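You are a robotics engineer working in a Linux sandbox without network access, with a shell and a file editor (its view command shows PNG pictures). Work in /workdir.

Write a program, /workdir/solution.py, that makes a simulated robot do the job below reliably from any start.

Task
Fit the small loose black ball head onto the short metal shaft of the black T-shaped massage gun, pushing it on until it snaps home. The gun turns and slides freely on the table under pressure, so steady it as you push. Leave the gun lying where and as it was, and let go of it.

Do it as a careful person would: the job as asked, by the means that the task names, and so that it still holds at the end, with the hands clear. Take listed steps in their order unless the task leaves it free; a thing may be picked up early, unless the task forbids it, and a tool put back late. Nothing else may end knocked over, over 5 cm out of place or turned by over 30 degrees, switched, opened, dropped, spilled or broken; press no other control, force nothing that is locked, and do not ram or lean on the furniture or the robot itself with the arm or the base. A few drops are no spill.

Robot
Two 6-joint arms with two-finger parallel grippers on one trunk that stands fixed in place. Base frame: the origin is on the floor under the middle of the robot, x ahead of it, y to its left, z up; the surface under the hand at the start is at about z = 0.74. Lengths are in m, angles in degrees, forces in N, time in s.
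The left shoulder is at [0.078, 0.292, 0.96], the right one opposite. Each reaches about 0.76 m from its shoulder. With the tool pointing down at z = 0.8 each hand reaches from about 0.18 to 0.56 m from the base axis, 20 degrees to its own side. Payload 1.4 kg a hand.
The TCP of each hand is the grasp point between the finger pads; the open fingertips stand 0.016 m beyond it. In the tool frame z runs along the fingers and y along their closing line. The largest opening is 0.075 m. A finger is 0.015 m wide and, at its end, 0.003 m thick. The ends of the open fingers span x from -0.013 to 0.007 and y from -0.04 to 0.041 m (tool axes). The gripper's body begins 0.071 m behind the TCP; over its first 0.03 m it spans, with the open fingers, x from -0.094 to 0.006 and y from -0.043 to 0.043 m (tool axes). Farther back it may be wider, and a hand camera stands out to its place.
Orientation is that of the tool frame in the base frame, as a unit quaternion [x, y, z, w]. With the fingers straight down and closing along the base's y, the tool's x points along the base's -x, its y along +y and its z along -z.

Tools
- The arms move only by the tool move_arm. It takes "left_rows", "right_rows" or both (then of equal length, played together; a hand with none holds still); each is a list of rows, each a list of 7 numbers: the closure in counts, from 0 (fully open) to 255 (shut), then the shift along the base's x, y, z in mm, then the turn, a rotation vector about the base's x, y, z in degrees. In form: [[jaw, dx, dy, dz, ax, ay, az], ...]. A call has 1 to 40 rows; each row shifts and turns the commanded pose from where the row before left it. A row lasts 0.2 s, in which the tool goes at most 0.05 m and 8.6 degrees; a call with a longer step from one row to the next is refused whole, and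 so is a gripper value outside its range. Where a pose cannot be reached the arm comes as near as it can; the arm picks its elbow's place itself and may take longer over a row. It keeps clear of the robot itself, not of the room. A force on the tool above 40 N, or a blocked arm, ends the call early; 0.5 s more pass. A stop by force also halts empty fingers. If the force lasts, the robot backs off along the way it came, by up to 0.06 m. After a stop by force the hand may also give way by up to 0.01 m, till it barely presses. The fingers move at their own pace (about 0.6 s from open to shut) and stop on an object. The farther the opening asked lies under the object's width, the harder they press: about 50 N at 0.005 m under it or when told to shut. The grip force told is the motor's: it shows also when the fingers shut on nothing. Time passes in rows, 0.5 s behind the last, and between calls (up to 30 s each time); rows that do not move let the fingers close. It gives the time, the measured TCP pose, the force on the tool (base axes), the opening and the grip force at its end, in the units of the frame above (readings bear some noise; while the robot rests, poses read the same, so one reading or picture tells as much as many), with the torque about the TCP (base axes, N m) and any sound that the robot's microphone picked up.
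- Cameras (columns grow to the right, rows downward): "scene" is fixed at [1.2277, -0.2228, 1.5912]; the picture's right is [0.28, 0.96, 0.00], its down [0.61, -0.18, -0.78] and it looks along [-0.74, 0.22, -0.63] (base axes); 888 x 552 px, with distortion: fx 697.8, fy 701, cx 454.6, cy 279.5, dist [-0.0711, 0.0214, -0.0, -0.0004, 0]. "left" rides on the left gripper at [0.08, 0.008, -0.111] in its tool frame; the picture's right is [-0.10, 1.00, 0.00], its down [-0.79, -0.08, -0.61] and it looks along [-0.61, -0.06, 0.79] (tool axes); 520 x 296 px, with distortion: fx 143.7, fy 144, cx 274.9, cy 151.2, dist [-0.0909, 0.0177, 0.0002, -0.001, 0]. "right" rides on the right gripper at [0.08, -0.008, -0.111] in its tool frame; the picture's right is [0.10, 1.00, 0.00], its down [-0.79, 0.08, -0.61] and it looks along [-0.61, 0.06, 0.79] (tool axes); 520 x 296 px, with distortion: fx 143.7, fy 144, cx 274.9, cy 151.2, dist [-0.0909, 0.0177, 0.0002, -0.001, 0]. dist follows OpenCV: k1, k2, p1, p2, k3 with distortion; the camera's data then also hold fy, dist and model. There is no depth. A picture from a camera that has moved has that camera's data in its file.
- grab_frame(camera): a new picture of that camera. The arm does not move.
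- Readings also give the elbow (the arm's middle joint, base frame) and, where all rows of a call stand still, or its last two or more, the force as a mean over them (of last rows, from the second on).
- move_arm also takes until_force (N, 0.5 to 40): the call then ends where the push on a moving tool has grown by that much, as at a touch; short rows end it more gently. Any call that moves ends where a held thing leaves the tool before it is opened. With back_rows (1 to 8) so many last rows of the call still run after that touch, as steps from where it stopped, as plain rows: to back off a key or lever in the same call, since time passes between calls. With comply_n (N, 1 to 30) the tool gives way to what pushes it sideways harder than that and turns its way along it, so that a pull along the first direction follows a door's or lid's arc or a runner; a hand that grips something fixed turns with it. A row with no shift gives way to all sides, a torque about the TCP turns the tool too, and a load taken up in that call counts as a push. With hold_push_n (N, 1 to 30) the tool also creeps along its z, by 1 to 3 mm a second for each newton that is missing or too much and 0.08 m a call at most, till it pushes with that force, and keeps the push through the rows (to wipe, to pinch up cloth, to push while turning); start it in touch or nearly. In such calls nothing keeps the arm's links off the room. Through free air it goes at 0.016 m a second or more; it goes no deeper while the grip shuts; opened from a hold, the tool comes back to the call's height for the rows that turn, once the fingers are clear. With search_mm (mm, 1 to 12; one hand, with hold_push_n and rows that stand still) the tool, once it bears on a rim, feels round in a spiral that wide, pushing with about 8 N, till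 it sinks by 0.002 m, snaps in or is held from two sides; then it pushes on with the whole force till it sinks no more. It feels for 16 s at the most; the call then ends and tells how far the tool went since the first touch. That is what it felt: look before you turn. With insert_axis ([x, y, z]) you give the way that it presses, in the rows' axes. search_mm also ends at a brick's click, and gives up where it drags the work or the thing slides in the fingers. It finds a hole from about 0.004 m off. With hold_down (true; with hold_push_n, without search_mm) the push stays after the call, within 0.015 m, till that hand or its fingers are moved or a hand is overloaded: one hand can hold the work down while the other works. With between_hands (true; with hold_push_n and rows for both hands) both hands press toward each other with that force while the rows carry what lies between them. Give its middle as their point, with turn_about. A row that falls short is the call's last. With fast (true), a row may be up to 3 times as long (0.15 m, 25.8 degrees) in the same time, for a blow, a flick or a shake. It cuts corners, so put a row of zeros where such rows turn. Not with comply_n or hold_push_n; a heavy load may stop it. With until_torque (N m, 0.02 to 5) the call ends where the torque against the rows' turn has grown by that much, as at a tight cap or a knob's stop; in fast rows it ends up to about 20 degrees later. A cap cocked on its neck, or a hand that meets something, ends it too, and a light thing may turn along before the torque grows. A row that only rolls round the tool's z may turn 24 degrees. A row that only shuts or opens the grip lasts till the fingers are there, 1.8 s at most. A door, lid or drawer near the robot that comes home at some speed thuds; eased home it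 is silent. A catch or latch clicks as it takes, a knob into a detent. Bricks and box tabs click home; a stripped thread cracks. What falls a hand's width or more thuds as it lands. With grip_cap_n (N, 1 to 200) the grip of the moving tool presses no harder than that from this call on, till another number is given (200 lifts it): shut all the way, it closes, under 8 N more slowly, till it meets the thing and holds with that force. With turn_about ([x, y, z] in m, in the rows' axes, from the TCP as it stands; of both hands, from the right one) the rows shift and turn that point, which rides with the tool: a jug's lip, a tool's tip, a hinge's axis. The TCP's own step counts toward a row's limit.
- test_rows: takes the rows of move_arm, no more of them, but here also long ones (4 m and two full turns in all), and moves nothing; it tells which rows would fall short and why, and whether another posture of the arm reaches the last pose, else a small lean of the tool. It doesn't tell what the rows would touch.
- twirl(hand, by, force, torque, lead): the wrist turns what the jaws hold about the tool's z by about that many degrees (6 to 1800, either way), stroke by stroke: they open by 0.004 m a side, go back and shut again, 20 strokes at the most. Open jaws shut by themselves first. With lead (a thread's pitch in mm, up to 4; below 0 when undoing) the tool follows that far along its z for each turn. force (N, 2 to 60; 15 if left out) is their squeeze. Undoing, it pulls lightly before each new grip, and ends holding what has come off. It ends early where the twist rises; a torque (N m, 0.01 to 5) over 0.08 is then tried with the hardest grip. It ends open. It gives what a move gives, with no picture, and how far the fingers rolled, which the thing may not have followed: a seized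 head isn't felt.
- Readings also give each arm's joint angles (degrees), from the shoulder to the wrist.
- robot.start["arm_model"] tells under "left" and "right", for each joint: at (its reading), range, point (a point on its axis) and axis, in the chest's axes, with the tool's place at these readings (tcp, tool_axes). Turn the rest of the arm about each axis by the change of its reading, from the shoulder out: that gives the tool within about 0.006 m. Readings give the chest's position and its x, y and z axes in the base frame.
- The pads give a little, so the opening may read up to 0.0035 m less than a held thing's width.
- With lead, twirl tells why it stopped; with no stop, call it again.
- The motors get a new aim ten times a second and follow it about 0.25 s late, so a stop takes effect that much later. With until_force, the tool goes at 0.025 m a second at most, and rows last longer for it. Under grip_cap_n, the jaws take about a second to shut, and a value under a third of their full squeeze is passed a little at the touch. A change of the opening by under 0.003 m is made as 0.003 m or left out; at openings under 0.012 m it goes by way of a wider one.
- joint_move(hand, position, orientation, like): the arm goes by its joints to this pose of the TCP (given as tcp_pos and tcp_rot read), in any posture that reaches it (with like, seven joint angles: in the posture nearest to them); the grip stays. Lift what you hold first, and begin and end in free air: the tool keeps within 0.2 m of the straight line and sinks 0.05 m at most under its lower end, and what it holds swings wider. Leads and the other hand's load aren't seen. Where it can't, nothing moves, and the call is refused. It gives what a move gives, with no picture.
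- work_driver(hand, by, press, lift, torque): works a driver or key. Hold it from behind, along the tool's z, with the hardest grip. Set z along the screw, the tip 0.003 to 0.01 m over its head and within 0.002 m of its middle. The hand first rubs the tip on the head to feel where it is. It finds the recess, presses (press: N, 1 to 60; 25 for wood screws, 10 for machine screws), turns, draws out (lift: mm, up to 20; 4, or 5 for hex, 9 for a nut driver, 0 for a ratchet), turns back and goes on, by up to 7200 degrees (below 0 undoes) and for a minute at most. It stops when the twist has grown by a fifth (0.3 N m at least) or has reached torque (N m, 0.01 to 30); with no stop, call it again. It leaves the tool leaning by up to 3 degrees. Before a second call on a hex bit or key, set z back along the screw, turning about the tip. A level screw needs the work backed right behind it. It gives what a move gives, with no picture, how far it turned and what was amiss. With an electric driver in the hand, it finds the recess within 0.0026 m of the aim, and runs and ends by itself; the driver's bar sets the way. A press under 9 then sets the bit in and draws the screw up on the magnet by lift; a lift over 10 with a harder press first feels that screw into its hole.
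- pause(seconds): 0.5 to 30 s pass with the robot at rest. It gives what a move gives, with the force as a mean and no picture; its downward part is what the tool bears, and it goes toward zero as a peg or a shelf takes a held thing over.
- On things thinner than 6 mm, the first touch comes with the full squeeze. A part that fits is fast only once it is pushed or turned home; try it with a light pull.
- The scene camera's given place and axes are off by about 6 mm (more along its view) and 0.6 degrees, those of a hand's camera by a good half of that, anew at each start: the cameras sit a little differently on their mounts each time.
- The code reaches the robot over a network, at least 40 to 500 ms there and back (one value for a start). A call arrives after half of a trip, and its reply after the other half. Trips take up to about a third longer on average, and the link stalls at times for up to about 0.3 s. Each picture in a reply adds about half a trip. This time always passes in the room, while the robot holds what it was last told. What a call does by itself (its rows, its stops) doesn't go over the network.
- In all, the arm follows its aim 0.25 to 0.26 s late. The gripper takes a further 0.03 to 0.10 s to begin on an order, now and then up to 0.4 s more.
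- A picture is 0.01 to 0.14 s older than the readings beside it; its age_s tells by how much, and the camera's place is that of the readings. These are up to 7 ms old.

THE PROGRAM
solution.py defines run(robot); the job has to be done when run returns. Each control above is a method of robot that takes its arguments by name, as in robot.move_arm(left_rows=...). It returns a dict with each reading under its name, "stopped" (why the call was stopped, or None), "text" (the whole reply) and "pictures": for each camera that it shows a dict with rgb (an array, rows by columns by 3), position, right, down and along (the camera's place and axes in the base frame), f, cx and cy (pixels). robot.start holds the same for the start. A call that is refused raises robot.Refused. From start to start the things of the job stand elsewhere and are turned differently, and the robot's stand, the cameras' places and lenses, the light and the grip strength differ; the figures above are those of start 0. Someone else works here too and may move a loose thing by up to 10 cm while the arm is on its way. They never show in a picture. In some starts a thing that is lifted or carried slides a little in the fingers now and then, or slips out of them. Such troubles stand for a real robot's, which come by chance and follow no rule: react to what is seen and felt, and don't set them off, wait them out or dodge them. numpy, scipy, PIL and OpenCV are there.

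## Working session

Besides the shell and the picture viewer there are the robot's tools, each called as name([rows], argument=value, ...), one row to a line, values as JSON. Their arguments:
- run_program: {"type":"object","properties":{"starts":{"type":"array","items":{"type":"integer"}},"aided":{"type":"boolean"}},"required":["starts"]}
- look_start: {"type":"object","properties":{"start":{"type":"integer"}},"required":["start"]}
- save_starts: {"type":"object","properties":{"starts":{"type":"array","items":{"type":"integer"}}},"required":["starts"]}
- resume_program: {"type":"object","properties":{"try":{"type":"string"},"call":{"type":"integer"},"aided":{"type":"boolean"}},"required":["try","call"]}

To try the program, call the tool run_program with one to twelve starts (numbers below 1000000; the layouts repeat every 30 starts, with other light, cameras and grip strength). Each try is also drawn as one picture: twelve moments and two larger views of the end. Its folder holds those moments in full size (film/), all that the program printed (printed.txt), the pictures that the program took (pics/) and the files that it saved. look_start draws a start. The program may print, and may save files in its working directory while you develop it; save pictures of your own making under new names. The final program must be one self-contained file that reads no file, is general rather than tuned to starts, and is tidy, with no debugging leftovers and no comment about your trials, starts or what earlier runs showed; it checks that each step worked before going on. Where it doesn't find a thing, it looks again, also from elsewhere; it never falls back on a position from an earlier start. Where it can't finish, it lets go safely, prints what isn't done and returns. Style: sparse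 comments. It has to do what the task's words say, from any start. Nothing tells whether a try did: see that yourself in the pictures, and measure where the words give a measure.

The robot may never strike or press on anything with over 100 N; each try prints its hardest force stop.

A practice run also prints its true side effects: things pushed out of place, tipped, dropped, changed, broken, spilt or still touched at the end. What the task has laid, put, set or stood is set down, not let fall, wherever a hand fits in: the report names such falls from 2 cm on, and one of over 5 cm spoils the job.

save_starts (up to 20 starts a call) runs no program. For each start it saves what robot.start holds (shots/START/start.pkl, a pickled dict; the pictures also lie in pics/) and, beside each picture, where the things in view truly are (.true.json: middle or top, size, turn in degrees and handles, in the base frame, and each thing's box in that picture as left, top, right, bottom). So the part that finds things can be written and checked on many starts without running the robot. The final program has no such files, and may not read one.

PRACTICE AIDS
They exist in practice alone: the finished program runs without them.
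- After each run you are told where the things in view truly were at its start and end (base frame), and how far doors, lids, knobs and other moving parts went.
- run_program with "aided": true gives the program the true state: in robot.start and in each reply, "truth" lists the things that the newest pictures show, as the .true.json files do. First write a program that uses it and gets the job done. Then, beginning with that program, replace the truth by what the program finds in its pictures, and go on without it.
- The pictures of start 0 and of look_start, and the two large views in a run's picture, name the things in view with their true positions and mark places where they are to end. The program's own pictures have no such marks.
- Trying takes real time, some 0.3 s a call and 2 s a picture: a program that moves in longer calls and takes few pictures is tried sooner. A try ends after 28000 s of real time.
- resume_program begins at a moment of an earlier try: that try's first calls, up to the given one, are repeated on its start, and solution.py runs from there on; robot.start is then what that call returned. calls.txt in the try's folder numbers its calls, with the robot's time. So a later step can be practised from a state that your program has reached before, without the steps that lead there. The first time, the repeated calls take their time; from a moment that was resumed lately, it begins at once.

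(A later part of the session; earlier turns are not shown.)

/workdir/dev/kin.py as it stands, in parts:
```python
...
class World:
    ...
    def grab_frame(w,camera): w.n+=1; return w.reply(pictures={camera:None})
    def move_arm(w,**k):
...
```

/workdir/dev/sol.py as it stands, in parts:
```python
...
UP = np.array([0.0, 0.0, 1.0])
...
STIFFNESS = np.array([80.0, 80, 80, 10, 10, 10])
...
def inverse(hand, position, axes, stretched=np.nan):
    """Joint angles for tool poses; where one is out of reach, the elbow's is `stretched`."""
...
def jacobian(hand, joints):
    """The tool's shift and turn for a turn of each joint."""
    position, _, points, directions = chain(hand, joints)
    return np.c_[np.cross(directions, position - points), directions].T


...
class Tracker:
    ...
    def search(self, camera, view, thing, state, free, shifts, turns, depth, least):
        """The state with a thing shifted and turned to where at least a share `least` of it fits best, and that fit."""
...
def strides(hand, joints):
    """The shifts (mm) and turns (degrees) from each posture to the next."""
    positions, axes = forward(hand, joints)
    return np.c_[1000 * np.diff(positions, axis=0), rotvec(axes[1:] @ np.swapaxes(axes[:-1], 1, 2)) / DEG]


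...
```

```bash
cd /workdir; awk '/^# close_in right ball/{c++} c==1' runs/079_start308/log.txt | cut -c1-190 | head -125
```

```text
# close_in right ball [-1.   0.   8.5] [ 2.   0.7  1.6]
L   9 right ss c3 g62/82 b100/100 r100/100 est[ 155.  -137.5   -4.1] true[ 154.1 -136.7   -6. ] tilt0/1 dg[-7.  -5.8  0.1]-0.6 db[-9.  -4.5 -0.1]
   10  21.9 move r5 p[418.6 -56.9 828.9] F[-0.5 -0.8  1.2] g75.1 true[ 154.1 -136.7   -6. ] t0 
L  11 right ss c2 g80/100 b100/100 r100/100 est[ 154.7 -137.4   -4.3] true[ 154.1 -136.7   -6. ] tilt0/1 dg[-7.5 -5.6  0.1]-0.6 db[-9.3 -4.1 -0.1]
   12  24.6 move r6 p[419.9 -57.6 806.8] F[-0. -0.  2.] g75.1 true[ 154.1 -136.7   -6. ] t0 
L  13 right ss c2 g67/90 b100/100 r100/100 est[ 154.7 -137.3   -4.7] true[ 154.1 -136.7   -6. ] tilt0/1 dg[-7.4 -5.7  0.2]-0.6 db[-9.1 -4.1 -0.1]
   14  27.1 move r5 p[416.9 -59.4 783.5] F[-2.4  0.4  1.9] g75.1 true[ 154.1 -136.7   -6. ] t0 
   15  28.7 move r4 p[418.2 -58.4 783.5] F[-4.5 -0.7  1.7] g75.1 true[ 154.1 -136.7   -6. ] t0 
L  16 right ss c1 g36/61 b100/100 r100/100 est[ 154.6 -137.1   -4.7] true[ 154.1 -136.7   -6. ] tilt0/1 dg[-7.5 -5.7  0.2]-0.6 db[-9.1 -4.1 -0.1]
   17  30.6 move r1 p[421.2 -57.5 784.1] F[-0.3 -0.   1.2] g55.1 true[ 154.1 -136.7   -6. ] t0 
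   18  32.1 move r4 p[421.  -59.  779.3] F[-1.2 -0.8  1.9] g55.1 true[ 154.1 -136.7   -6. ] t0 
   19  33.8 move r4 p[421.2 -58.3 777.3] F[-1.1 -0.8  1.8] g55.1 true[ 154.1 -136.7   -6. ] t0 
L  20 right ss c3 g32/55 b100/100 est[ 154.7 -137.1   -4.6] true[ 154.1 -136.7   -6. ] tilt0/1 dg[-7.6 -5.7  0.2]-0.6 db[-9.2 -4.  -0.1]
   21  36.0 move r4 p[419.6 -58.1 776.2] F[ 0.9 -0.5  1.8] g55.1 true[ 154.1 -136.7   -6. ] t0 
L  22 right ss c1 g26/52 b100/100 est[ 154.6 -137.1   -4.5] true[ 154.1 -136.7   -6. ] tilt0/1 dg[-7.7 -5.7  0.1]-0.6 db[-9.3 -4.  -0.1]
   23  37.8 move r1 p[417.5 -58.5 774.7] F[ 0.4 -0.6  0.9] g46.1 true[ 154.1 -136.7   -6. ] t0 
   24  39.4 move r4 p[418.3 -57.1 773.6] F[-1.1 -0.7  1.1] g46.1 true[ 154.1 -136.7   -6. ] t0 
L  25 right ss c0 g25/49 b100/100 est[ 154.6 -137.1   -4.4] true[ 154.1 -136.7   -6. ] tilt0/1 dg[-7.7 -5.7  0.1]-0.7 db[-9.3 -4.  -0.1]
   26  41.4 move r1 p[417.2 -56.9 773.4] F[-1.9 -0.9  1.3] g25.0 true[ 154.8 -138.6   -5. ] t5 
   27  43.2 move r5 p[414.3 -58.2 822.1] F[-2.  -0.2 -2.4] g25.0 true[ 157.  -142.1   42. ] t6 
L  28 right ss c2 g74/94 b46/48 est[ 157.  -140.9   42.4] true[ 156.1 -142.4   42. ] tilt6/1 dg[-7.9 -5.7  0.2]-0.7 db[-8.6 -4.6 -1.1]
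# locate gun
L  29 scene ss c1 g100/100 b25/25 est[ 157.1 -141.5   43.3] true[ 156.1 -142.4   42. ] tilt6/1 dg[-7.8 -5.6  0.1]-0.6 db[-8.9 -4.5 -0.2]
# plan 3.26 carrier right hold [-60.8 -73.8] 265/40/-6 pick 101/-27/1 slide[-148  -50   20] 0.3s
   30  47.9 move l12 p[ 543.9  118.6  832.8] F[-0.2  1.   1.6] g75.1 true[ 155.7 -141.5   43. ] t6 
# close_in left gun [ 0.  0.  6.] [ 2.5  1.5  2.5]
L  31 left  ss c1 g79/99 b29/38 l59/100 est[ 157.2 -141.4   43.8] true[ 155.7 -141.5   43. ] tilt6/1 dg[-7.2 -6.1  0.1]-0.7 db[-9.4 -5.1 -0.7]
   32  51.0 move l7 p[ 551.1  116.4  790.5] F[ 0.   0.2  2.1] g75.1 true[ 155.7 -141.5   43. ] t6 
L  33 left  ss c1 g64/84 b19/25 l39/71 est[ 157.1 -141.2   44. ] true[ 155.7 -141.5   43. ] tilt6/1 dg[-7.1 -6.3  0.1]-0.7 db[-9.1 -5.2 -0.5]
L  34 scene ss c1 g68/83 b25/25 est[ 157.  -141.4   44.2] true[ 155.7 -141.5   43. ] tilt6/1 dg[-7.1 -6.3  0.1]-0.6 db[-9.1 -5.1 -0.5]
# close_in left gun [ 0.  0.  6.] [ 2.5  1.5  2.5]
   35  53.7 move l1 p[ 550.9  116.2  790.2] F[-0.9  1.   1.8] g64.1 true[ 155.7 -141.5   43. ] t6 
   36  55.7 move l6 p[ 550.3  117.4  764.9] F[-0.7  0.4  2.6] g64.1 true[ 155.7 -141.5   43. ] t6 
L  37 left  ss c0 g34/61 b8/12 est[ 156.8 -141.1   44.6] true[ 155.7 -141.5   43. ] tilt6/1 dg[-7.2 -6.3  0.1]-0.6 db[-9.  -4.9 -0.1]
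   38  58.2 move l1 p[ 550.8  117.3  764.6] F[-1.2  0.6  1.4] g36.5 true[ 160.9 -127.6   43. ] t6 
L  39 left  ss c7 g38/52 b10/10 est[ 161.8 -126.6   45.1] true[ 160.9 -127.6   44. ] tilt6/1 dg[-7.8 -5.9 -0. ]-0.6 db[-8.8 -5.  -0.9]
# slide_gun 0.012
# step_aside right
   40  60.8 move r5 p[372.7 -83.3 858.8] F[ 4.2  1.3 -1.4] g25.0 true[ 199.8 -157.8   80. ] t7 
   41  65.4 move l19 p[ 408.4   52.   767.4] F[ 3.  -0.1  0.2] g36.5 true[  80.8 -116.2   80. ] t7 
L  42 left  ss c0 g44/51 b19/27 est[  81.  -112.9   82.9] true[  80.8 -116.2   80. ] tilt7/1 dg[-8.5 -8.3 -0.4]-1.2 db[-8.5 -6.5 -0.2]
L  43 scene ss c4 g68/70 b25/25 est[  81.1 -113.    83.5] true[  80.8 -116.2   80. ] tilt7/1 dg[-8.9 -7.4 -1. ]-1.2 db[-9.1 -5.6 -0.1]
# step_aside right
   44  68.0 move l3 p[ 395.2   51.9  767.2] F[ 4.1 -2.   0.2] g36.5 true[  80.  -103.2   80. ] t7 
L  45 left  ss c1 g44/50 b23/29 est[  80.6 -100.5   82.9] true[  80.  -103.2   80. ] tilt7/1 dg[-9.2 -6.2 -0.7]-0.9 db[-9.  -5.7  0. ]
L  46 scene ss c1 g69/70 b25/25 est[  80.6 -100.9   83.2] true[  80.  -103.2   80. ] tilt7/1 dg[-8.7 -6.5 -1.1]-1.0 db[-9.  -5.6  0.2]
# fit_ball
   47  71.4 move r7 p[462.4 -62.8 817.7] F[-5.1 -0.5  1. ] g25.0 true[ 60.6 -13.9  40. ] t8 
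L  48 right ss c2 g46/55 b48/48 est[ 61.5 -12.9  39.6] true[ 60.6 -13.9  40. ] tilt8/1 dg[-8.5 -6.3 -1.2]-1.0 db[-9.1 -7.2 -2. ]
L  49 left  ss c1 g44/51 b21/25 est[ 61.3 -13.   40.6] true[ 60.6 -13.9  40. ] tilt8/1 dg[-8.5 -6.3 -1.2]-1.0 db[-9.2 -6.9 -1.1]
L  50 scene ss c1 g68/70 b25/25 est[ 61.5 -12.8  40.5] true[ 60.6 -13.9  40. ] tilt8/1 dg[-8.7 -6.4 -1.4]-1.0 db[-9.1 -7.3 -1.3]
# bring_ball [ 20.   0.  22.] [ 5.  5.  5.] ['right']
   51  75.2 move r6 p[478.3 -53.1 797.5] F[-2.5 -0.7  0.9] g25.0 true[ 51.9   3.3  19. ] t5 
   52  76.8 move r4 p[476.2 -50.2 798.9] F[ 2.4 -0.1 -0.1] g25.0 true[ 49.9   1.3  20. ] t5 
L  53 right ss c4 g43/54 b48/48 est[ 50.5   2.6  19.9] true[ 49.9   2.3  20. ] tilt5/1 dg[-7.9 -6.6 -1.4]-1.0 db[-8.6 -7.4 -1.7]
# seek_shaft
# bring_ball [ 10.   0.   1.] [ 3.   2.   2.5]
   54  79.2 move r5 p[473.4 -38.6 783.4] F[-0.3 -0.3  2.2] g27.7 true[ 38.8   0.5   4. ] t5 
   55  80.8 move r4 p[473.4 -37.1 782.7] F[ 0.2 -0.4  1.1] g27.9 true[ 36.8   0.6   4. ] t5 
L  56 right ss c1 g44/55 b54/54 est[ 37.7   0.4   3.7] true[ 36.8   0.6   4. ] tilt5/1 dg[-8.  -6.6 -1.4]-1.0 db[-8.7 -7.5 -1.9]
L  57 left  ss c0 g44/50 b19/19 est[ 37.7   0.5   3.8] true[ 36.8   0.6   4. ] tilt5/1 dg[-8.  -6.6 -1.5]-1.0 db[-8.8 -7.5 -1.9]
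L  58 scene ss c2 g68/71 b31/31 est[ 37.6   0.5   3.8] true[ 36.8   0.6   4. ] tilt5/1 dg[-8.3 -6.6 -1.7]-1.0 db[-9.1 -7.4 -2.1]
# bring_ball [ 0.7  0.  -1.5] [ 1.8  1.   1.5]
   59  84.1 move r4 p[469.8 -28.1 776.9] F[-6.1 -2.   1.9] g27.9 true[28.8 -3.3 -3. ] t6 
   60  85.9 move r4 p[472.3 -27.5 777.1] F[-4.  -1.6  1.6] g27.9 true[27.8 -0.3 -2. ] t6 
L  61 right ss c0 g45/57 b46/46 est[28.6 -0.4 -2. ] true[27.8 -0.3 -2. ] tilt6/1 dg[-8.4 -6.6 -1.7]-1.0 db[-8.9 -7.3 -1.8]
L  62 left  ss c0 g42/50 b19/19 est[28.5 -0.3 -2.3] true[27.8 -0.3 -2. ] tilt6/1 dg[-8.4 -6.6 -1.7]-1.0 db[-8.9 -7.3 -2.2]
# bring_ball [ 0.7  0.   2.5] [ 1.8  1.   1.5]
   63  88.9 move r4 p[473.  -28.4 778. ] F[-1.9 -0.5  0.5] g27.9 true[27.8 -0.3 -2. ] t6 
   64  90.5 move r4 p[472.4 -27.5 782.2] F[-5.4 -2.   1.9] g27.9 true[28.8 -0.3  3. ] t7 
L  65 right ss c0 g48/61 b46/46 est[28.7 -0.5  3.3] true[28.8 -0.3  3. ] tilt7/1 dg[-8.4 -7.5 -1.7]-1.0 db[-9.1 -7.4 -1.6]
L  66 left  ss c1 g46/51 b17/17 est[28.7 -0.5  3. ] true[28.8 -0.3  3. ] tilt7/1 dg[-8.4 -7.5 -1.6]-1.0 db[-9.1 -7.4 -1.8]
# press 3 0
   67  93.3 move l4 p[ 393.7   51.9  767.1] F[ 2.3  0.6  1.6] g36.5 r4 p[472.3 -24.8 783.6] F[-2.6 -3.   0.7] g27.9 true[26.8 -0.3  4. ] t7 
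L  68 right ss c2 g49/61 b44/44 est[28.2 -0.5  3.8] true[26.8 -0.3  4. ] tilt7/1 dg[-8.2 -6.8 -1.5]-0.6 db[-8.7 -8.2 -1.9]
L  69 left  ss c1 g43/51 b19/19 est[28.1 -0.5  3.9] true[26.8 -0.3  4. ] tilt7/1 dg[-8.4 -7.  -1.6]-0.6 db[-8.9 -8.3 -1.9]
# press 3 5
   70  96.6 move l6 p[ 393.    51.8  767. ] F[ 3.5  0.1  3.1] g36.5 r6 p[472.  -25.3 780.9] F[-0.9 -2.2  4.7] g27.9 true[28.6 -1.6  3. ] t7 
L  71 right ss c1 g48/61 b44/44 est[28.6 -0.5  2.8] true[28.6 -1.6  3. ] tilt7/1 dg[-9.2 -8.5 -1.6]-1.4 db[-8.9 -8.4 -1.9]
L  72 left  ss c0 g43/51 b19/19 est[28.5 -0.5  2.7] true[28.6 -1.6  3. ] tilt7/1 dg[-9.4 -8.6 -1.7]-1.5 db[-9.  -8.4 -2.1]
# press -6 0
   73 100.0 move l6 p[ 393.7   55.2  766.2] F[ 3.  -2.8  2.5] g36.5 r6 p[474.2 -30.9 781.2] F[ 0.9  3.7  1.3] g27.9 true[28.8 -0.3  3. ] t7 
L  74 right ss c2 g48/59 b46/46 est[29.3 -0.6  3. ] true[28.8 -0.3  3. ] tilt7/1 dg[-8.5 -8.  -1.7]-0.6 db[-9.1 -8.5 -1.8]
L  75 left  ss c7 g46/52 b19/19 est[29.2 -0.6  2.9] true[ 28.8   0.7   3. ] tilt7/1 dg[-7.4 -6.6 -2. ]-0.5 db[-8.9 -7.  -2.3]
# press 0 5
   76 103.2 move l6 p[ 393.1   52.9  766.8] F[ 3.   0.2  0.5] g36.5 r6 p[472.  -27.5 779.5] F[-2.9 -0.4  5. ] g27.9 true[ 28.8   0.7   2. ] t7 
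L  77 right ss c2 g48/59 b46/46 est[28.9 -0.6  3. ] true[ 28.8   0.7   2. ] tilt7/1 dg[-7.6 -6.2 -2. ]-0.4 db[-9.1 -6.3 -1.2]
L  78 left  ss c4 g48/52 b15/15 est[28.9 -0.6  2.8] true[ 28.8   0.7   2. ] tilt7/1 dg[-7.7 -7.2 -1.7]-0.4 db[-9.2 -7.2 -1.1]
# press 0 0
   79 106.5 move l6 p[ 393.5   52.9  767.3] F[ 1.4 -0.7 -0.9] g36.5 r6 p[473.6 -26.2 783.2] F[ 0.2 -0.4  0.3] g27.9 true[ 27.7   0.5   3. ] t7 
L  80 right ss c1 g49/61 b46/46 est[ 28.4   0.7   4. ] true[ 27.7   0.5   3. ] tilt7/1 dg[-8.5 -6.7 -1.7]-1.4 db[-9.  -7.5 -0.9]
L  81 left  ss c1 g45/51 b12/12 est[ 28.5   0.7   3.6] true[ 27.7   0.5   3. ] tilt7/1 dg[-8.4 -6.8 -1.5]-1.3 db[-8.9 -7.6 -1.1]
# regrip_ball
   82 109.0 move r1 p[473.5 -26.4 783.2] F[-3.  -1.   0.9] g44.8 true[29.6 -2.6 -6. ] t22 
L  83 left  ss c6 g43/50 b42/42 est[29.1 -1.8 -6.3] true[29.6 -2.6 -6. ] tilt22/1 dg[-8.4 -7.7 -1.6]-1.3 db[-8.2 -7.1 -2.1]
L  84 right ss c0 g48/61 b88/88 est[28.7 -2.5 -6. ] true[29.6 -2.6 -6. ] tilt22/1 dg[-8.5 -7.8 -1.5]-1.3 db[-9.1 -6.8 -1.7]
L  85 left  ss c0 g43/50 b40/40 est[28.7 -2.5 -6. ] true[29.6 -2.6 -6. ] tilt22/1 dg[-8.5 -7.8 -1.5]-1.3 db[-9.1 -6.8 -1.8]
L  86 right ss c0 g48/61 b85/85 est[28.7 -2.5 -6. ] true[29.6 -2.6 -6. ] tilt22/1 dg[-8.5 -7.7 -1.5]-1.3 db[-9.1 -6.8 -1.7]
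## trouble in regrip_ball the ball fell off the shaft
## trouble in fit_ball the ball fell off the shaft
# back_off
   87 112.7 move r1 p[473.7 -26.5 783.2] F[-3.5 -1.1  0.8] g74.9 true[29.6 -2.6 -6. ] t22 
   88 114.0 move r3 p[470.7 -27.5 809. ] F[ 1.3  0.  -1.8] g74.9 true[29.6 -2.6 -6. ] t22 
# leave_gun
# slide_gun 0.005
# step_aside right
   89 116.5 move r7 p[ 457.7 -112.2  839.5] F[ 0.5  0.3 -2.4] g74.9 true[29.6 -2.6 -6. ] t22 
   90 121.1 move l19 p[ 536.9  114.6  765.7] F[-7.5  1.6  3.1] g36.5 true[ 99.3 -82.3  -7. ] t22 
L  91 left  ss c19 g30/41 b100/100 est[101.6 -80.2  -5.7] true[ 99.3 -82.3  -7. ] tilt22/0 dg[-7.6 -4.5  3.2]-0.2 db[-6.2 -7.4 -0. ]
L  92 scene ss c9 g58/68 b100/100 est[100.2 -82.8   0.9] true[ 99.3 -82.3  -7. ] tilt22/0 dg[-8.6 -5.6 -0.8]-0.4 db[-9.7 -5.5 -0. ]
# step_aside right
   93 124.1 move l3 p[ 552.1  117.2  765.7] F[-5.2  1.1  2.2] g36.5 true[106.9 -98.8  -7. ] t22 
L  94 left  ss c8 g30/41 b100/100 est[108.  -96.1  -3.8] true[106.9 -98.8  -7. ] tilt22/0 dg[-11.   -5.4   0.4]-1.0 db[-9.7 -5.2  0. ]
L  95 scene ss c7 g57/68 b100/100 est[107.1 -98.8   0.3] true[106.9 -98.8  -7. ] tilt22/0 dg[-9.6 -5.8 -1.2]-0.3 db[-9.8 -5.3  0. ]
# release_gun
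   96 126.6 move l1 p[ 552.6  118.9  765.8] F[-4.   0.6  2.1] g64.4 true[106.6 -97.9  -6. ] t22 
# step_aside right
   97 128.4 move l5 p[ 545.7  123.4  805.5] F[ 0.1 -0.6 -1.8] g64.4 true[106.6 -97.9  -6. ] t22 
# clear_hands
# step_aside left
   98 130.1 move l4 p[ 544.1  124.5  894.5] F[ 0.5  0.4 -1.4] g64.4 true[106.6 -97.9  -6. ] t22 
# step_aside right
# locate gun
L  99 scene ss c0 g87/98 b100/100 est[106.9 -98.6  -3.6] true[106.6 -97.9  -6. ] tilt22/1 dg[-9.  -5.7 -0.1]-0.2 db[-9.9 -5.4  0.1]
# take_both
```

```bash
cd /workdir; cat > /tmp/rg.py <<'EOF'
import glob,re,os
for f in sorted(glob.glob('/workdir/runs/0[4-9]*/log.txt')):
    L=open(f).read().split('\n')
    for i,l in enumerate(L):
        if l.startswith('# regrip_ball'):
            prev=[x for x in L[:i] if ' move ' in x][-3:]; nxt=[x for x in L[i:] if ' move ' in x][:1]
            est=[x for x in L[:i] if x.startswith('L ')][-1]
            def t(x):
                m=re.search(r'true\[(.*?)\] t(\d+)',x); return ' '.join(m.group(1).split())+' t'+m.group(2) if m else '?'
            def F(x):
                for m in re.finditer(r'F\[(.*?)\] g([\d.]+)',x):
                    if float(m.group(2))<31: return m.group(1).split()[-1]
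            print(f.split('/')[-2][:3]+'/'+f.split('/')[-2][9:],'|',t(prev[1]),'F',F(prev[1]),'|',t(prev[2]),'F',F(prev[2]),'estz',re.search(r'est\[(.*?)\]',est).group(1).split()[-1],'->',t(nxt[0]))
EOF
python /tmp/rg.py; ls runs | wc -l; ls dev
```

```text
041/32 | 29.5 -0.6 2. t4 F 0. | 27.2 0.7 2. t4 F 2. estz 1.6 -> 27.9 1.4 1. t1
041/41 | 29.2 -0.8 2. t2 F -0.7 | 27.9 -0.4 2. t3 F 0.9 estz 4. -> 27.9 -0.4 1. t1
042/33 | 29.2 -0.3 2. t1 F -0. | 28.2 -0.4 1. t1 F 2.2 estz 3. -> 28.2 -0.4 1. t1
042/43 | 29. -1. 2. t6 F 0.5 | 28.6 -0.1 2. t6 F 2. estz 2.8 -> 28.6 -0.1 1. t1
042/44 | 28.2 0.2 2. t2 F -0.2 | 28.2 0.2 2. t2 F 1.7 estz 1.9 -> 27.8 -0.7 1. t1
043/46 | 29.5 -0.7 3. t7 F 1.8 | 28.7 -0.1 3. t7 F -1. estz 3. -> 28. 0.6 1. t1
043/51 | 28.3 0.3 1. t4 F 6.9 | 28.3 0.3 1. t4 F 8.4 estz 2.3 -> 29.2 -0.8 1. t1
043/57 | 29.4 -0.6 2. t1 F 0.5 | 28. -1.2 2. t1 F 1.9 estz 2.4 -> 28. -1.2 1. t1
044/59 | 29.5 0.3 2. t12 F 3.8 | 28.5 0.5 3. t12 F 3.5 estz 6.5 -> 28.3 -0.4 1. t0
046/52 | 28.7 0.4 2. t7 F 2.2 | 27.7 0.5 2. t7 F 1.6 estz 5.2 -> 27.7 0.5 1. t1
046/58 | 28.6 0.4 2. t4 F 1.6 | 27.6 0.7 2. t4 F 0.5 estz 5.7 -> 27.6 0.7 1. t1
049/103 | 29.6 0.2 2. t14 F 2.3 | 27.2 -1.3 3. t14 F 2.9 estz 1. -> 28.6 0.4 1. t1
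049/108 | 29.4 0.9 1. t3 F 1.7 | 28.7 0.1 1. t3 F 0.6 estz 2.2 -> 28.7 0.1 1. t1
051/107 | 28.9 -0.5 2. t3 F 3.1 | 27.8 0.3 2. t3 F 1.9 estz 2.9 -> 27.8 0.3 1. t1
051/111 | 29.4 0.8 2. t8 F 1.8 | 29.4 0.8 2. t8 F 1.2 estz -0.4 -> 29.1 -1. 1. t2
051/115 | 29.8 0.6 2. t4 F 2.3 | 28.8 0.5 2. t4 F 0.1 estz 1.6 -> 28.8 0.5 2. t1
052/117 | 29.8 0.3 2. t3 F 1. | 28.5 -0.2 1. t2 F 1.6 estz 0.4 -> 28.5 -0.2 1. t1
052/123 | 28.9 -0.7 3. t7 F 1.4 | 28. -0.7 3. t7 F 1.1 estz 3.3 -> 27.9 0.3 1. t1
053/118 | 29. -1.5 3. t9 F 2.4 | 28. -1.6 3. t9 F 1.3 estz 1.7 -> 28.9 -0.5 1. t1
053/121 | 28.4 1. 3. t13 F 2. | 27.4 0.9 3. t13 F 1.1 estz 3.4 -> 28.5 0. 1. t1
053/124 | 28. -4. 2. t59 F 0.9 | 28. -4. 2. t59 F 1.4 estz 2. -> 26. 20. -7. t56
063/130 | 29.2 -0.8 2. t3 F 0.9 | 28.2 -0.7 2. t4 F -0.3 estz 2.4 -> 28.2 -0.7 1. t1
064/135 | 28.3 -0.2 3. t11 F 0.9 | 31.7 1.2 2. t11 F 0.1 estz 3.5 -> 37. -8.7 -7. t55
064/136 | 28.3 -0.2 3. t11 F 0.9 | 27.4 -3.2 3. t11 F 1.6 estz 3.1 -> 27.4 -3.2 1. t1
065/138 | 28.3 0.4 -1. t4 F 6.4 | 28.3 0.4 0. t4 F 1.4 estz 2.3 -> 29.2 0.1 -1. t1
065/160 | 28.4 0.7 2. t9 F 5.7 | 28.4 0.7 3. t9 F 1.2 estz 3.1 -> 28.4 0.7 1. t1
065/163 | 27.6 -1.1 2. t11 F 6.4 | 27.6 -1.1 2. t11 F 1.1 estz 4. -> 28.6 -1. 1. t1
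066/193 | 29.6 0.1 1. t2 F 5.6 | 29.4 -0.9 2. t2 F 0.8 estz 1.9 -> 28.7 0.3 1. t1
077/172 | 29. -0. -1. t0 F 4.9 | 28. -0. -1. t0 F 0.5 estz 0.4 -> 28. -0. -1. t1
077/173 | 28.5 -0.1 2. t3 F 4.9 | 28.5 -0.1 2. t3 F 0.7 estz 1.9 -> 28.5 -0.1 1. t1
078/189 | 28.3 0.8 1. t4 F 5.4 | 27.3 0.5 2. t4 F 0.6 estz 3.9 -> 27.3 0.5 1. t1
078/198 | 28.8 -1.3 2. t6 F 6.4 | 28.8 -1.3 2. t6 F 1.5 estz 2.8 -> 28.8 -1.3 1. t1
079/302 | 28.1 -1. 1. t2 F 4.9 | 28.1 -1. 1. t2 F 1. estz 1.2 -> 29.2 -0.2 1. t1
079/303 | 28.6 -1. 1. t1 F 5.7 | 28.5 0. 1. t1 F 0.7 estz 1.4 -> 28.5 0. 1. t1
079/308 | 28.8 0.7 2. t7 F 5. | 27.7 0.5 3. t7 F 0.3 estz 3.6 -> 29.6 -2.6 -6. t22
079/308 | 28.2 -0.2 1. t6 F 6.6 | 28.2 -0.2 1. t7 F 2.1 estz 5.2 -> 29.2 -0.1 0. t0
079/309 | 28.3 0.3 1. t1 F 4.9 | 28.3 0.3 1. t1 F 0.5 estz 2.1 -> 28.3 0.3 1. t1
234
__pycache__
alt_p1.py
balls.png
base_p1.py
before_tidy.py
build.sh
clutter.pkl
crop.py
dbg.py
ev.py
evs.py
ex1.py
fing.py
fitgun.py
guns.png
jumps.py
kin.py
kin0.py
ks.sh
lg.sh
logs.py
ls.py
m0.png
m1.png
m2.png
m3.png
mkclutter.py
moved067.png
old054
old067
old_p1.py
old_p2.py
old_p3.py
overlay.py
p1.py
p2.py
p3.py
plan0.py
plot.py
pp.py
probe.py
probe2.py
replay.py
rp171.py
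s153.png
s171.png
s171b.png
s171c.png
s171d.png
s171e.png
sheet.py
shim.py
sol.py
sub.py
sum.py
t1.py
t10.py
t11.py
t12.py
t13.py
t14.py
t15.py
t16.py
t17.py
t18.py
t19.py
t2.py
t20.py
t21.py
t22.py
t23.py
t24.py
t25.py
t26.py
t27.py
t28.py
t3.py
t4.py
t5.py
t6.py
t7.py
t8.py
t9.py
trk0.pkl
trk1.pkl
trk10.pkl
trk11.pkl
trk12.pkl
trk13.pkl
trk14.pkl
trk15.pkl
trk16.pkl
trk17.pkl
trk18.pkl
trk19.pkl
trk2.pkl
trk20.pkl
trk21.pkl
trk22.pkl
trk23.pkl
trk24.pkl
trk25.pkl
trk26.pkl
trk27.pkl
trk28.pkl
trk29.pkl
trk3.pkl
trk4.pkl
trk5.pkl
trk6.pkl
trk7.pkl
trk8.pkl
trk9.pkl
v.png
vis0.py
xb.py
xd.py
xp.py
xq.py
xs.py
xt.py
```

```bash
cd /workdir/dev; cat probe2.py; cat t27.py
```

```text
import numpy as np
def run(robot):
    s=robot.start; r=robot.pause(seconds=0.5); T=[]
    for c in('scene','left','right'): T+=robot.grab_frame(camera=c)['truth']
    D={t['name']:t for t in T}; g,b=D['massage gun'],D['ball head']; a=np.radians(g['yaw']); G=np.array([[np.cos(a),-np.sin(a),0],[np.sin(a),np.cos(a),0],[0,0,1]])
    print('gun',g['centre'],g['tilt'],g['yaw'],g['foot_top_z'],'ball',b['centre'],b['tilt'],b['yaw'])
    print('rel',((np.array(b['centre'])-g['centre'])@G-[.046,.047,.001]).round(4)*1000)
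    for h in('left','right'): print(h,r[h+'_tcp_pos'],r[h+'_tcp_rot'],'F',(np.array(r.get(h+'_mean force',r[h+'_wrist_force']))@G).round(1),'T',(np.array(r[h+'_ft_torque'])@G).round(2),r[h+'_finger_gap'],r[h+'_grasp_force'])
    print(s.get('heard'),s.get('stopped'))
"""t27.py RUN N : tracker state after call N"""
import sys,pickle,os,numpy as np
os.environ['OMP_NUM_THREADS']='1'
from sol import *
from t24 import desc
np.set_printoptions(precision=0,suppress=True,linewidth=250)
def load(run,N):
    st,EV=pickle.load(open(f'/workdir/runs/{run}/events.pkl','rb')); k=Tracker(st); n=0
    for name,a,T,c,g in EV[1:]:
        if c>N: break
        if name in('see','follow'): k.gripped=set(g)
        getattr(k,name)(*a)
        if name=='see':
            n+=1
            if n==3:
                P=Planner(k)
                for cam in EVERY_CAMERA: P.clutter.carve(cam,st['pictures'][cam])
            elif 3<n<7: P.clutter.carve(*a)
    return k,P
```

```bash
cd /workdir; cat > solution.py <<'EOF'
import numpy as np
def show(robot,tag,r):
    T=[]
    for c in('scene','left','right'): T+=robot.grab_frame(camera=c)['truth']
    D={t['name']:t for t in T}; g,b=D['massage gun'],D['ball head']; a=np.radians(g['yaw']); G=np.array([[np.cos(a),-np.sin(a),0],[np.sin(a),np.cos(a),0],[0,0,1]])
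    print(tag,'rel',((np.array(b['centre'])-g['centre'])@G-[.046,.047,.001]).round(4)*1000,'tilt',b['tilt'],r['right_tcp_pos'],r['right_wrist_force'],r.get('heard'))
def run(robot):
    r=robot.pause(seconds=0.5); show(robot,'start',r)
    if r['right_tcp_pos'][2]>0.782:
        for i in range(3):
            r=robot.move_arm(right_rows=[[255,0,0,-4,0,0,0]]+[[255,0,0,0,0,0,0]]*2); show(robot,'down',r)
    else:
        r=robot.move_arm(right_rows=[[102,0,0,0,0,0,0]]); show(robot,'open',r)
EOF
```

```text
(no output)
```

resume_program(try="079_start308", call=81, aided=true)

```text
start 308: the program ran to its end; ended at 118 s after 16 calls; force stops 0; side effects: massage gun was pushed out of place; gun head is still touched; massage gun is still touched; picture: runs/080_start308/film.png
truly, at the start (base frame, m): massage gun middle [0.57, 0.1, 0.76], turned -109.0 degrees; ball head middle [0.42, -0.06, 0.755], turned -90.0 degrees; mate cup middle [0.608, -0.217, 0.788], turned -90.0 degrees; flask cup middle [0.608, -0.315, 0.972], turned -70.0 degrees; vacuum flask middle [0.608, -0.315, 0.857], turned -70.0 degrees; phone middle [0.697, -0.07, 0.79], turned -130.0 degrees; pen middle [0.6, -0.41, 0.745], turned -30.0 degrees
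truly, at the end (base frame, m): massage gun middle [0.424, 0.045, 0.76], turned -88.0 degrees; ball head middle [0.473, -0.027, 0.764], turned -90.0 degrees; phone middle [0.697, -0.07, 0.79], turned -130.0 degrees; mate cup middle [0.608, -0.217, 0.788], turned -90.0 degrees; loose steel tube middle [0.779, 0.054, 0.745], turned -90.0 degrees; vacuum flask middle [0.608, -0.315, 0.857], turned -70.0 degrees; loose steel tube middle [0.791, 0.028, 0.745], turned -92.0 degrees; green carton middle [0.783, -0.138, 0.767], turned -129.0 degrees; carton lid middle [0.783, -0.138, 0.795], turned to -0.0 degrees (shut 0.0, open 170.0); flat side panel middle [0.665, 0.269, 0.74], its own corners [[0.558, 0.327, 0.74], [0.557, 0.215, 0.74], [0.771, 0.211, 0.74], [0.773, 0.323, 0.74]], 100% lying open; loose steel tube middle [0.825, 0.008, 0.745], turned -92.0 degrees; loose steel tube middle [0.82, 0.04, 0.745], turned -92.0 degrees; flask cup middle [0.608, -0.315, 0.972], turned -70.0 degrees; flat side panel middle [0.726, 0.261, 0.741], its own corners [[0.622, 0.323, 0.741], [0.615, 0.212, 0.741], [0.83, 0.199, 0.74], [0.837, 0.31, 0.74]], 100% lying open; black case middle [0.745, -0.316, 0.767], turned -130.0 degrees; pen middle [0.6, -0.41, 0.745], turned -30.0 degrees
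truly, parts that move: carton lid turns from 0 (shut) to 170 (open) degrees: -0 at the start, -0 to -0 on the way, -0 at the end
start rel [27.7  0.5  3. ] tilt 7 [0.4737, -0.0261, 0.7831] [-0.9, -1.5, 0.3] None
down rel [28.7 -0.6  3. ] tilt 7 [0.4729, -0.0259, 0.7821] [-5.3, -1.5, 2.3] None
down rel [28.7 -0.6  3. ] tilt 7 [0.4729, -0.0258, 0.7817] [-5.2, -2.5, 3.2] None
down rel [27.7 -0.5  3. ] tilt 7 [0.4725, -0.0256, 0.7812] [-5.0, -2.3, 4.3] None
```

resume_program(try="079_start308", call=78, aided=true)

```text
start 308: the program ran to its end; ended at 110 s after 8 calls; force stops 0; side effects: massage gun was pushed out of place; massage gun is still touched; picture: runs/081_start308/film.png
truly, at the start (base frame, m): massage gun middle [0.57, 0.1, 0.76], turned -109.0 degrees; ball head middle [0.42, -0.06, 0.755], turned -90.0 degrees; mate cup middle [0.608, -0.217, 0.788], turned -90.0 degrees; flask cup middle [0.608, -0.315, 0.972], turned -70.0 degrees; vacuum flask middle [0.608, -0.315, 0.857], turned -70.0 degrees; phone middle [0.697, -0.07, 0.79], turned -130.0 degrees; pen middle [0.6, -0.41, 0.745], turned -30.0 degrees
truly, at the end (base frame, m): massage gun middle [0.424, 0.045, 0.76], turned -88.0 degrees; ball head middle [0.473, -0.029, 0.762], turned -88.0 degrees; phone middle [0.697, -0.07, 0.79], turned -130.0 degrees; mate cup middle [0.608, -0.217, 0.788], turned -90.0 degrees; loose steel tube middle [0.779, 0.054, 0.745], turned -90.0 degrees; vacuum flask middle [0.608, -0.315, 0.857], turned -70.0 degrees; loose steel tube middle [0.791, 0.028, 0.745], turned -92.0 degrees; green carton middle [0.783, -0.138, 0.767], turned -129.0 degrees; carton lid middle [0.783, -0.138, 0.795], turned to -0.0 degrees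 (shut 0.0, open 170.0); flat side panel middle [0.665, 0.269, 0.74], its own corners [[0.558, 0.327, 0.74], [0.557, 0.215, 0.74], [0.771, 0.211, 0.74], [0.773, 0.323, 0.74]], 100% lying open; loose steel tube middle [0.825, 0.008, 0.745], turned -92.0 degrees; loose steel tube middle [0.82, 0.04, 0.745], turned -92.0 degrees; flask cup middle [0.608, -0.315, 0.972], turned -70.0 degrees; flat side panel middle [0.726, 0.261, 0.741], its own corners [[0.622, 0.323, 0.741], [0.615, 0.212, 0.741], [0.83, 0.199, 0.74], [0.837, 0.31, 0.74]], 100% lying open; black case middle [0.745, -0.316, 0.767], turned -130.0 degrees; pen middle [0.6, -0.41, 0.745], turned -30.0 degrees
truly, parts that move: carton lid turns from 0 (shut) to 170 (open) degrees: -0 at the start, -0 to -0 on the way, -0 at the end
start rel [28.8  0.7  2. ] tilt 7 [0.4721, -0.0273, 0.7798] [-3.0, -1.8, 4.7] None
open rel [29.7 -0.6  1. ] tilt 1 [0.472, -0.0272, 0.782] [-3.7, -0.9, 1.8] None
```

```bash
cd /workdir; cat > solution.py <<'EOF'
import numpy as np
def show(robot,tag,r,h):
    T=[]
    for c in('scene','left','right'): T+=robot.grab_frame(camera=c)['truth']
    D={t['name']:t for t in T}; g,b=D['massage gun'],D['ball head']; a=np.radians(g['yaw']); G=np.array([[np.cos(a),-np.sin(a),0],[np.sin(a),np.cos(a),0],[0,0,1]])
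    print(tag,'rel',((np.array(b['centre'])-g['centre'])@G-[.046,.047,.001]).round(4)*1000,'tilt',b['tilt'],r[h+'_tcp_pos'],r[h+'_wrist_force'],r.get('heard'))
def run(robot):
    r=robot.pause(seconds=0.5); h='left' if r['left_finger_gap']<0.031 else 'right'; show(robot,'start',r,h)
    r=robot.move_arm(**{h+'_rows':[[102,0,0,0,0,0,0]]}); show(robot,'open',r,h)
    r=robot.move_arm(**{h+'_rows':[[102,0,0,0,0,0,0]]*3}); show(robot,'still',r,h)
EOF
for r in 079_start302 079_start309 078_start198 065_start163 065_start160; do echo $r $(grep -B8 '^# regrip_ball' runs/$r/log.txt | grep ' move ' | awk '{print $1}' | tr '\n' ' '); done
```

```text
079_start302 77 80
079_start309 89 92
078_start198 102 105
065_start163 116 119
065_start160 109 112
```

resume_program(try="079_start302", call=79, aided=true)

```text
start 302: the program ran to its end; ended at 114 s after 12 calls; force stops 0; side effects: massage gun is still touched; picture: runs/082_start302/film.png
truly, at the start (base frame, m): massage gun middle [0.345, 0.221, 0.76], turned 11.0 degrees; ball head middle [0.37, -0.01, 0.755], turned -90.0 degrees; inner tier steel tube middle [0.567, 0.602, 0.951], turned -164.0 degrees; panel sleeve middle [0.566, 0.606, 0.951], turned -164.0 degrees; flat side panel middle [0.615, 0.319, 0.74], its own corners [[0.509, 0.377, 0.74], [0.507, 0.265, 0.74], [0.722, 0.261, 0.74], [0.724, 0.373, 0.74]], 100% lying open; inner tier side panel middle [0.566, 0.606, 0.85], its own corners [[0.55, 0.66, 0.758], [0.582, 0.552, 0.758], [0.582, 0.552, 0.942], [0.55, 0.66, 0.942]], 5% lying open; mate cup middle [0.558, -0.167, 0.788], turned -90.0 degrees; flat side panel middle [0.676, 0.311, 0.741], its own corners [[0.572, 0.373, 0.741], [0.565, 0.262, 0.741], [0.78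, 0.248, 0.74], [0.787, 0.36, 0.74]], 100% lying open; panel sleeve middle [0.566, 0.606, 0.748], turned -164.0 degrees; flask cup middle [0.558, -0.265, 0.972], turned -70.0 degrees; vacuum flask middle [0.558, -0.265, 0.857], turned -70.0 degrees; phone middle [0.647, -0.02, 0.79], turned -130.0 degrees; middle tier steel tube middle [0.519, 0.767, 0.951], turned -164.0 degrees; panel sleeve middle [0.518, 0.771, 0.951], turned -164.0 degrees; middle tier side panel middle [0.518, 0.771, 0.85], its own corners [[0.502, 0.825, 0.758], [0.534, 0.717, 0.758], [0.534, 0.717, 0.942], [0.502, 0.825, 0.942]], 6% lying open
truly, at the end (base frame, m): massage gun middle [0.343, 0.224, 0.76], turned 9.0 degrees; ball head middle [0.41, 0.282, 0.762], turned -52.0 degrees; flat side panel middle [0.615, 0.319, 0.74], its own corners [[0.509, 0.377, 0.74], [0.507, 0.265, 0.74], [0.722, 0.261, 0.74], [0.724, 0.373, 0.74]], 100% lying open; flat side panel middle [0.676, 0.311, 0.741], its own corners [[0.572, 0.373, 0.741], [0.565, 0.262, 0.741], [0.78, 0.248, 0.74], [0.787, 0.36, 0.74]], 100% lying open; inner tier steel tube middle [0.567, 0.602, 0.748], turned -164.0 degrees; panel sleeve middle [0.566, 0.606, 0.748], turned -164.0 degrees; inner tier side panel middle [0.566, 0.606, 0.85], its own corners [[0.55, 0.66, 0.758], [0.582, 0.552, 0.758], [0.582, 0.552, 0.942], [0.55, 0.66, 0.942]], 5% lying open; phone middle [0.647, -0.02, 0.79], turned -130.0 degrees; mate cup middle [0.558, -0.167, 0.788], turned -90.0 degrees
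truly, parts that move: carton lid turns from 0 (shut) to 170 (open) degrees: -0 at the start, -0 to -0 on the way, -0 at the end
start rel [28.1 -1.   1. ] tilt 2 [0.4064, 0.2792, 0.7685] [2.5, 1.9, 5.4] None
open rel [29.2 -0.2  1. ] tilt 1 [0.3915, 0.279, 0.7628] [2.0, 0.3, 2.3] None
still rel [29.2 -0.2  1. ] tilt 1 [0.3915, 0.279, 0.7627] [1.9, 0.6, 2.2] None
```

resume_program(try="078_start198", call=104, aided=true)

```text
start 198: the program ran to its end; ended at 138 s after 12 calls; force stops 0; side effects: massage gun is still touched; picture: runs/083_start198/film.png
truly, at the start (base frame, m): massage gun middle [0.547, 0.091, 0.76], turned 128.0 degrees; ball head middle [0.47, -0.06, 0.755], turned -90.0 degrees
truly, at the end (base frame, m): massage gun middle [0.545, 0.091, 0.76], turned 132.0 degrees; ball head middle [0.461, 0.116, 0.762], turned 162.0 degrees; phone middle [0.747, -0.07, 0.79], turned -130.0 degrees; flat side panel middle [0.715, 0.269, 0.74], its own corners [[0.609, 0.327, 0.74], [0.607, 0.215, 0.74], [0.822, 0.211, 0.74], [0.824, 0.323, 0.74]], 100% lying open; loose steel tube middle [0.829, 0.053, 0.745], turned -90.0 degrees; flat side panel middle [0.776, 0.261, 0.741], its own corners [[0.672, 0.323, 0.741], [0.665, 0.212, 0.741], [0.88, 0.198, 0.74], [0.887, 0.31, 0.74]], 100% lying open; loose steel tube middle [0.841, 0.028, 0.745], turned -92.0 degrees; mate cup middle [0.658, -0.217, 0.788], turned -90.0 degrees; loose steel tube middle [0.87, 0.04, 0.745], turned -92.0 degrees; loose steel tube middle [0.875, 0.008, 0.745], turned -92.0 degrees; green carton middle [0.833, -0.138, 0.767], turned -130.0 degrees; carton lid middle [0.833, -0.138, 0.795], turned to -0.0 degrees (shut 0.0, open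 170.0); vacuum flask middle [0.658, -0.315, 0.857], turned -70.0 degrees
truly, parts that move: carton lid turns from 0 (shut) to 170 (open) degrees: -0 at the start, -0 to -0 on the way, -0 at the end
start rel [28.8 -1.3  2. ] tilt 6 [0.4609, 0.1185, 0.7643] [-1.3, 0.1, 5.8] None
open rel [28.8 -1.3  1. ] tilt 1 [0.4574, 0.1243, 0.7526] [4.4, 0.8, 3.5] None
still rel [28.8 -1.3  1. ] tilt 1 [0.4572, 0.1249, 0.7525] [1.7, 0.1, 3.5] None
```

resume_program(try="065_start163", call=118, aided=true)

```text
start 163: the program ran to its end; ended at 149 s after 12 calls; force stops 0; side effects: massage gun is still touched; picture: runs/084_start163/film.png
truly, at the start (base frame, m): massage gun middle [0.343, 0.124, 0.76], turned -116.0 degrees; ball head middle [0.37, -0.11, 0.755], turned -90.0 degrees; flat side panel middle [0.615, 0.219, 0.74], its own corners [[0.509, 0.277, 0.74], [0.507, 0.165, 0.74], [0.722, 0.161, 0.74], [0.724, 0.273, 0.74]], 100% lying open; mate cup middle [0.558, -0.267, 0.788], turned -90.0 degrees; inner tier steel tube middle [0.567, 0.502, 0.951], turned -164.0 degrees; panel sleeve middle [0.566, 0.506, 0.951], turned -164.0 degrees; inner tier side panel middle [0.566, 0.506, 0.85], its own corners [[0.55, 0.56, 0.758], [0.582, 0.452, 0.758], [0.582, 0.452, 0.942], [0.55, 0.56, 0.942]], 5% lying open; phone middle [0.647, -0.12, 0.79], turned -130.0 degrees; flat side panel middle [0.676, 0.211, 0.741], its own corners [[0.572, 0.273, 0.741], [0.565, 0.162, 0.741], [0.78, 0.148, 0.74], [0.787, 0.26, 0.74]], 100% lying open; flask cup middle [0.558, -0.365, 0.972], turned -70.0 degrees; vacuum flask middle [0.558, -0.365, 0.857], turned -70.0 degrees; panel sleeve middle [0.566, 0.506, 0.748], turned -164.0 degrees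; carton lid middle [0.733, -0.188, 0.795], turned to -0.0 degrees (shut 0.0, open 170.0)
truly, at the end (base frame, m): massage gun middle [0.346, 0.117, 0.76], turned -96.0 degrees; ball head middle [0.385, 0.038, 0.762], turned -91.0 degrees; flat side panel middle [0.615, 0.219, 0.74], its own corners [[0.509, 0.277, 0.74], [0.507, 0.165, 0.74], [0.722, 0.161, 0.74], [0.724, 0.273, 0.74]], 100% lying open; flat side panel middle [0.676, 0.211, 0.741], its own corners [[0.572, 0.273, 0.741], [0.565, 0.162, 0.741], [0.78, 0.148, 0.74], [0.787, 0.26, 0.74]], 100% lying open; phone middle [0.647, -0.12, 0.79], turned -130.0 degrees; loose steel tube middle [0.729, 0.003, 0.745], turned -90.0 degrees; mate cup middle [0.558, -0.267, 0.788], turned -90.0 degrees; loose steel tube middle [0.741, -0.022, 0.745], turned -92.0 degrees; loose steel tube middle [0.77, -0.01, 0.745], turned -92.0 degrees; loose steel tube middle [0.775, -0.042, 0.745], turned -92.0 degrees; green carton middle [0.733, -0.188, 0.767], turned -130.0 degrees; carton lid middle [0.733, -0.188, 0.795], turned to -0.0 degrees (shut 0.0, open 170.0)
truly, parts that move: carton lid turns from 0 (shut) to 170 (open) degrees: -0 at the start, -0 to -0 on the way, -0 at the end
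start rel [27.6 -1.1  2. ] tilt 11 [0.3853, 0.0411, 0.7677] [-1.8, -1.7, 5.0] None
open rel [28.5  0.   1. ] tilt 1 [0.385, 0.0388, 0.7573] [-1.7, -1.8, 2.2] None
still rel [28.5  0.   1. ] tilt 1 [0.3848, 0.0387, 0.7569] [-0.1, -0.9, 1.9] None
```

resume_program(try="079_start308", call=81, aided=true)

```text
start 308: the program ran to its end; ended at 115 s after 12 calls; force stops 0; side effects: massage gun was pushed out of place; gun head is still touched; massage gun is still touched; picture: runs/085_start308/film.png
truly, at the start (base frame, m): massage gun middle [0.57, 0.1, 0.76], turned -109.0 degrees; ball head middle [0.42, -0.06, 0.755], turned -90.0 degrees; mate cup middle [0.608, -0.217, 0.788], turned -90.0 degrees; flask cup middle [0.608, -0.315, 0.972], turned -70.0 degrees; vacuum flask middle [0.608, -0.315, 0.857], turned -70.0 degrees; phone middle [0.697, -0.07, 0.79], turned -130.0 degrees; pen middle [0.6, -0.41, 0.745], turned -30.0 degrees
truly, at the end (base frame, m): massage gun middle [0.424, 0.045, 0.76], turned -88.0 degrees; ball head middle [0.467, -0.031, 0.754], turned -91.0 degrees; phone middle [0.697, -0.07, 0.79], turned -130.0 degrees; mate cup middle [0.608, -0.217, 0.788], turned -90.0 degrees; loose steel tube middle [0.779, 0.054, 0.745], turned -90.0 degrees; vacuum flask middle [0.608, -0.315, 0.857], turned -70.0 degrees; loose steel tube middle [0.791, 0.028, 0.745], turned -92.0 degrees; green carton middle [0.783, -0.138, 0.767], turned -129.0 degrees; carton lid middle [0.783, -0.138, 0.795], turned to -0.0 degrees (shut 0.0, open 170.0); flat side panel middle [0.665, 0.269, 0.74], its own corners [[0.558, 0.327, 0.74], [0.557, 0.215, 0.74], [0.771, 0.211, 0.74], [0.773, 0.323, 0.74]], 100%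 lying open; loose steel tube middle [0.825, 0.008, 0.745], turned -92.0 degrees; loose steel tube middle [0.82, 0.04, 0.745], turned -92.0 degrees; flask cup middle [0.608, -0.315, 0.972], turned -70.0 degrees; flat side panel middle [0.726, 0.261, 0.741], its own corners [[0.622, 0.323, 0.741], [0.615, 0.212, 0.741], [0.83, 0.199, 0.74], [0.837, 0.31, 0.74]], 100% lying open; black case middle [0.745, -0.316, 0.767], turned -130.0 degrees; pen middle [0.6, -0.41, 0.745], turned -30.0 degrees
truly, parts that move: carton lid turns from 0 (shut) to 170 (open) degrees: -0 at the start, -0 to -0 on the way, -0 at the end
start rel [27.7  0.5  3. ] tilt 7 [0.4736, -0.0264, 0.783] [-0.5, -0.2, 0.7] None
open rel [31.5 -6.7 -7. ] tilt 16 [0.4733, -0.0263, 0.783] [-2.6, -0.2, 1.7] None
still rel [31.5 -6.7 -7. ] tilt 16 [0.4734, -0.0263, 0.783] [-2.1, -0.3, 0.2] None
```

```bash
cd /workdir; cat > solution.py <<'EOF'
import sys; sys.path.insert(0,'/workdir/dev')
import numpy as np, sol
from sol import inverse,jacobian,strides,STIFFNESS,UP,Rotation
def show(robot,tag,r,h):
    T=[]
    for c in('scene','left','right'): T+=robot.grab_frame(camera=c)['truth']
    D={t['name']:t for t in T}; g,b=D['massage gun'],D['ball head']; a=np.radians(g['yaw']); G=np.array([[np.cos(a),-np.sin(a),0],[np.sin(a),np.cos(a),0],[0,0,1]])
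    print(tag,'rel',((np.array(b['centre'])-g['centre'])@G-[.046,.047,.001]).round(4)*1000,'tilt',b['tilt'],r[h+'_tcp_pos'],r[h+'_wrist_force'],r.get('heard'))
def run(robot):
    r=robot.pause(seconds=0.5); h='left' if r['left_finger_gap']<0.031 else 'right'; show(robot,'start',r,h)
    q=inverse(h,np.array(r[h+'_tcp_pos']),Rotation.from_quat(r[h+'_tcp_rot']).as_matrix()); d=jacobian(h,q)[:3].T@(2.5*UP)/STIFFNESS
    rows=strides(h,np.linspace(q-2*d,q-d,3)).tolist()+[[0]*6]*2
    r=robot.move_arm(**{h+'_rows':[[255,*x] for x in rows]}); show(robot,'eased',r,h)
    r=robot.move_arm(**{h+'_rows':[[102,0,0,0,0,0,0]]}); show(robot,'open',r,h)
EOF
```

```text
(no output)
```

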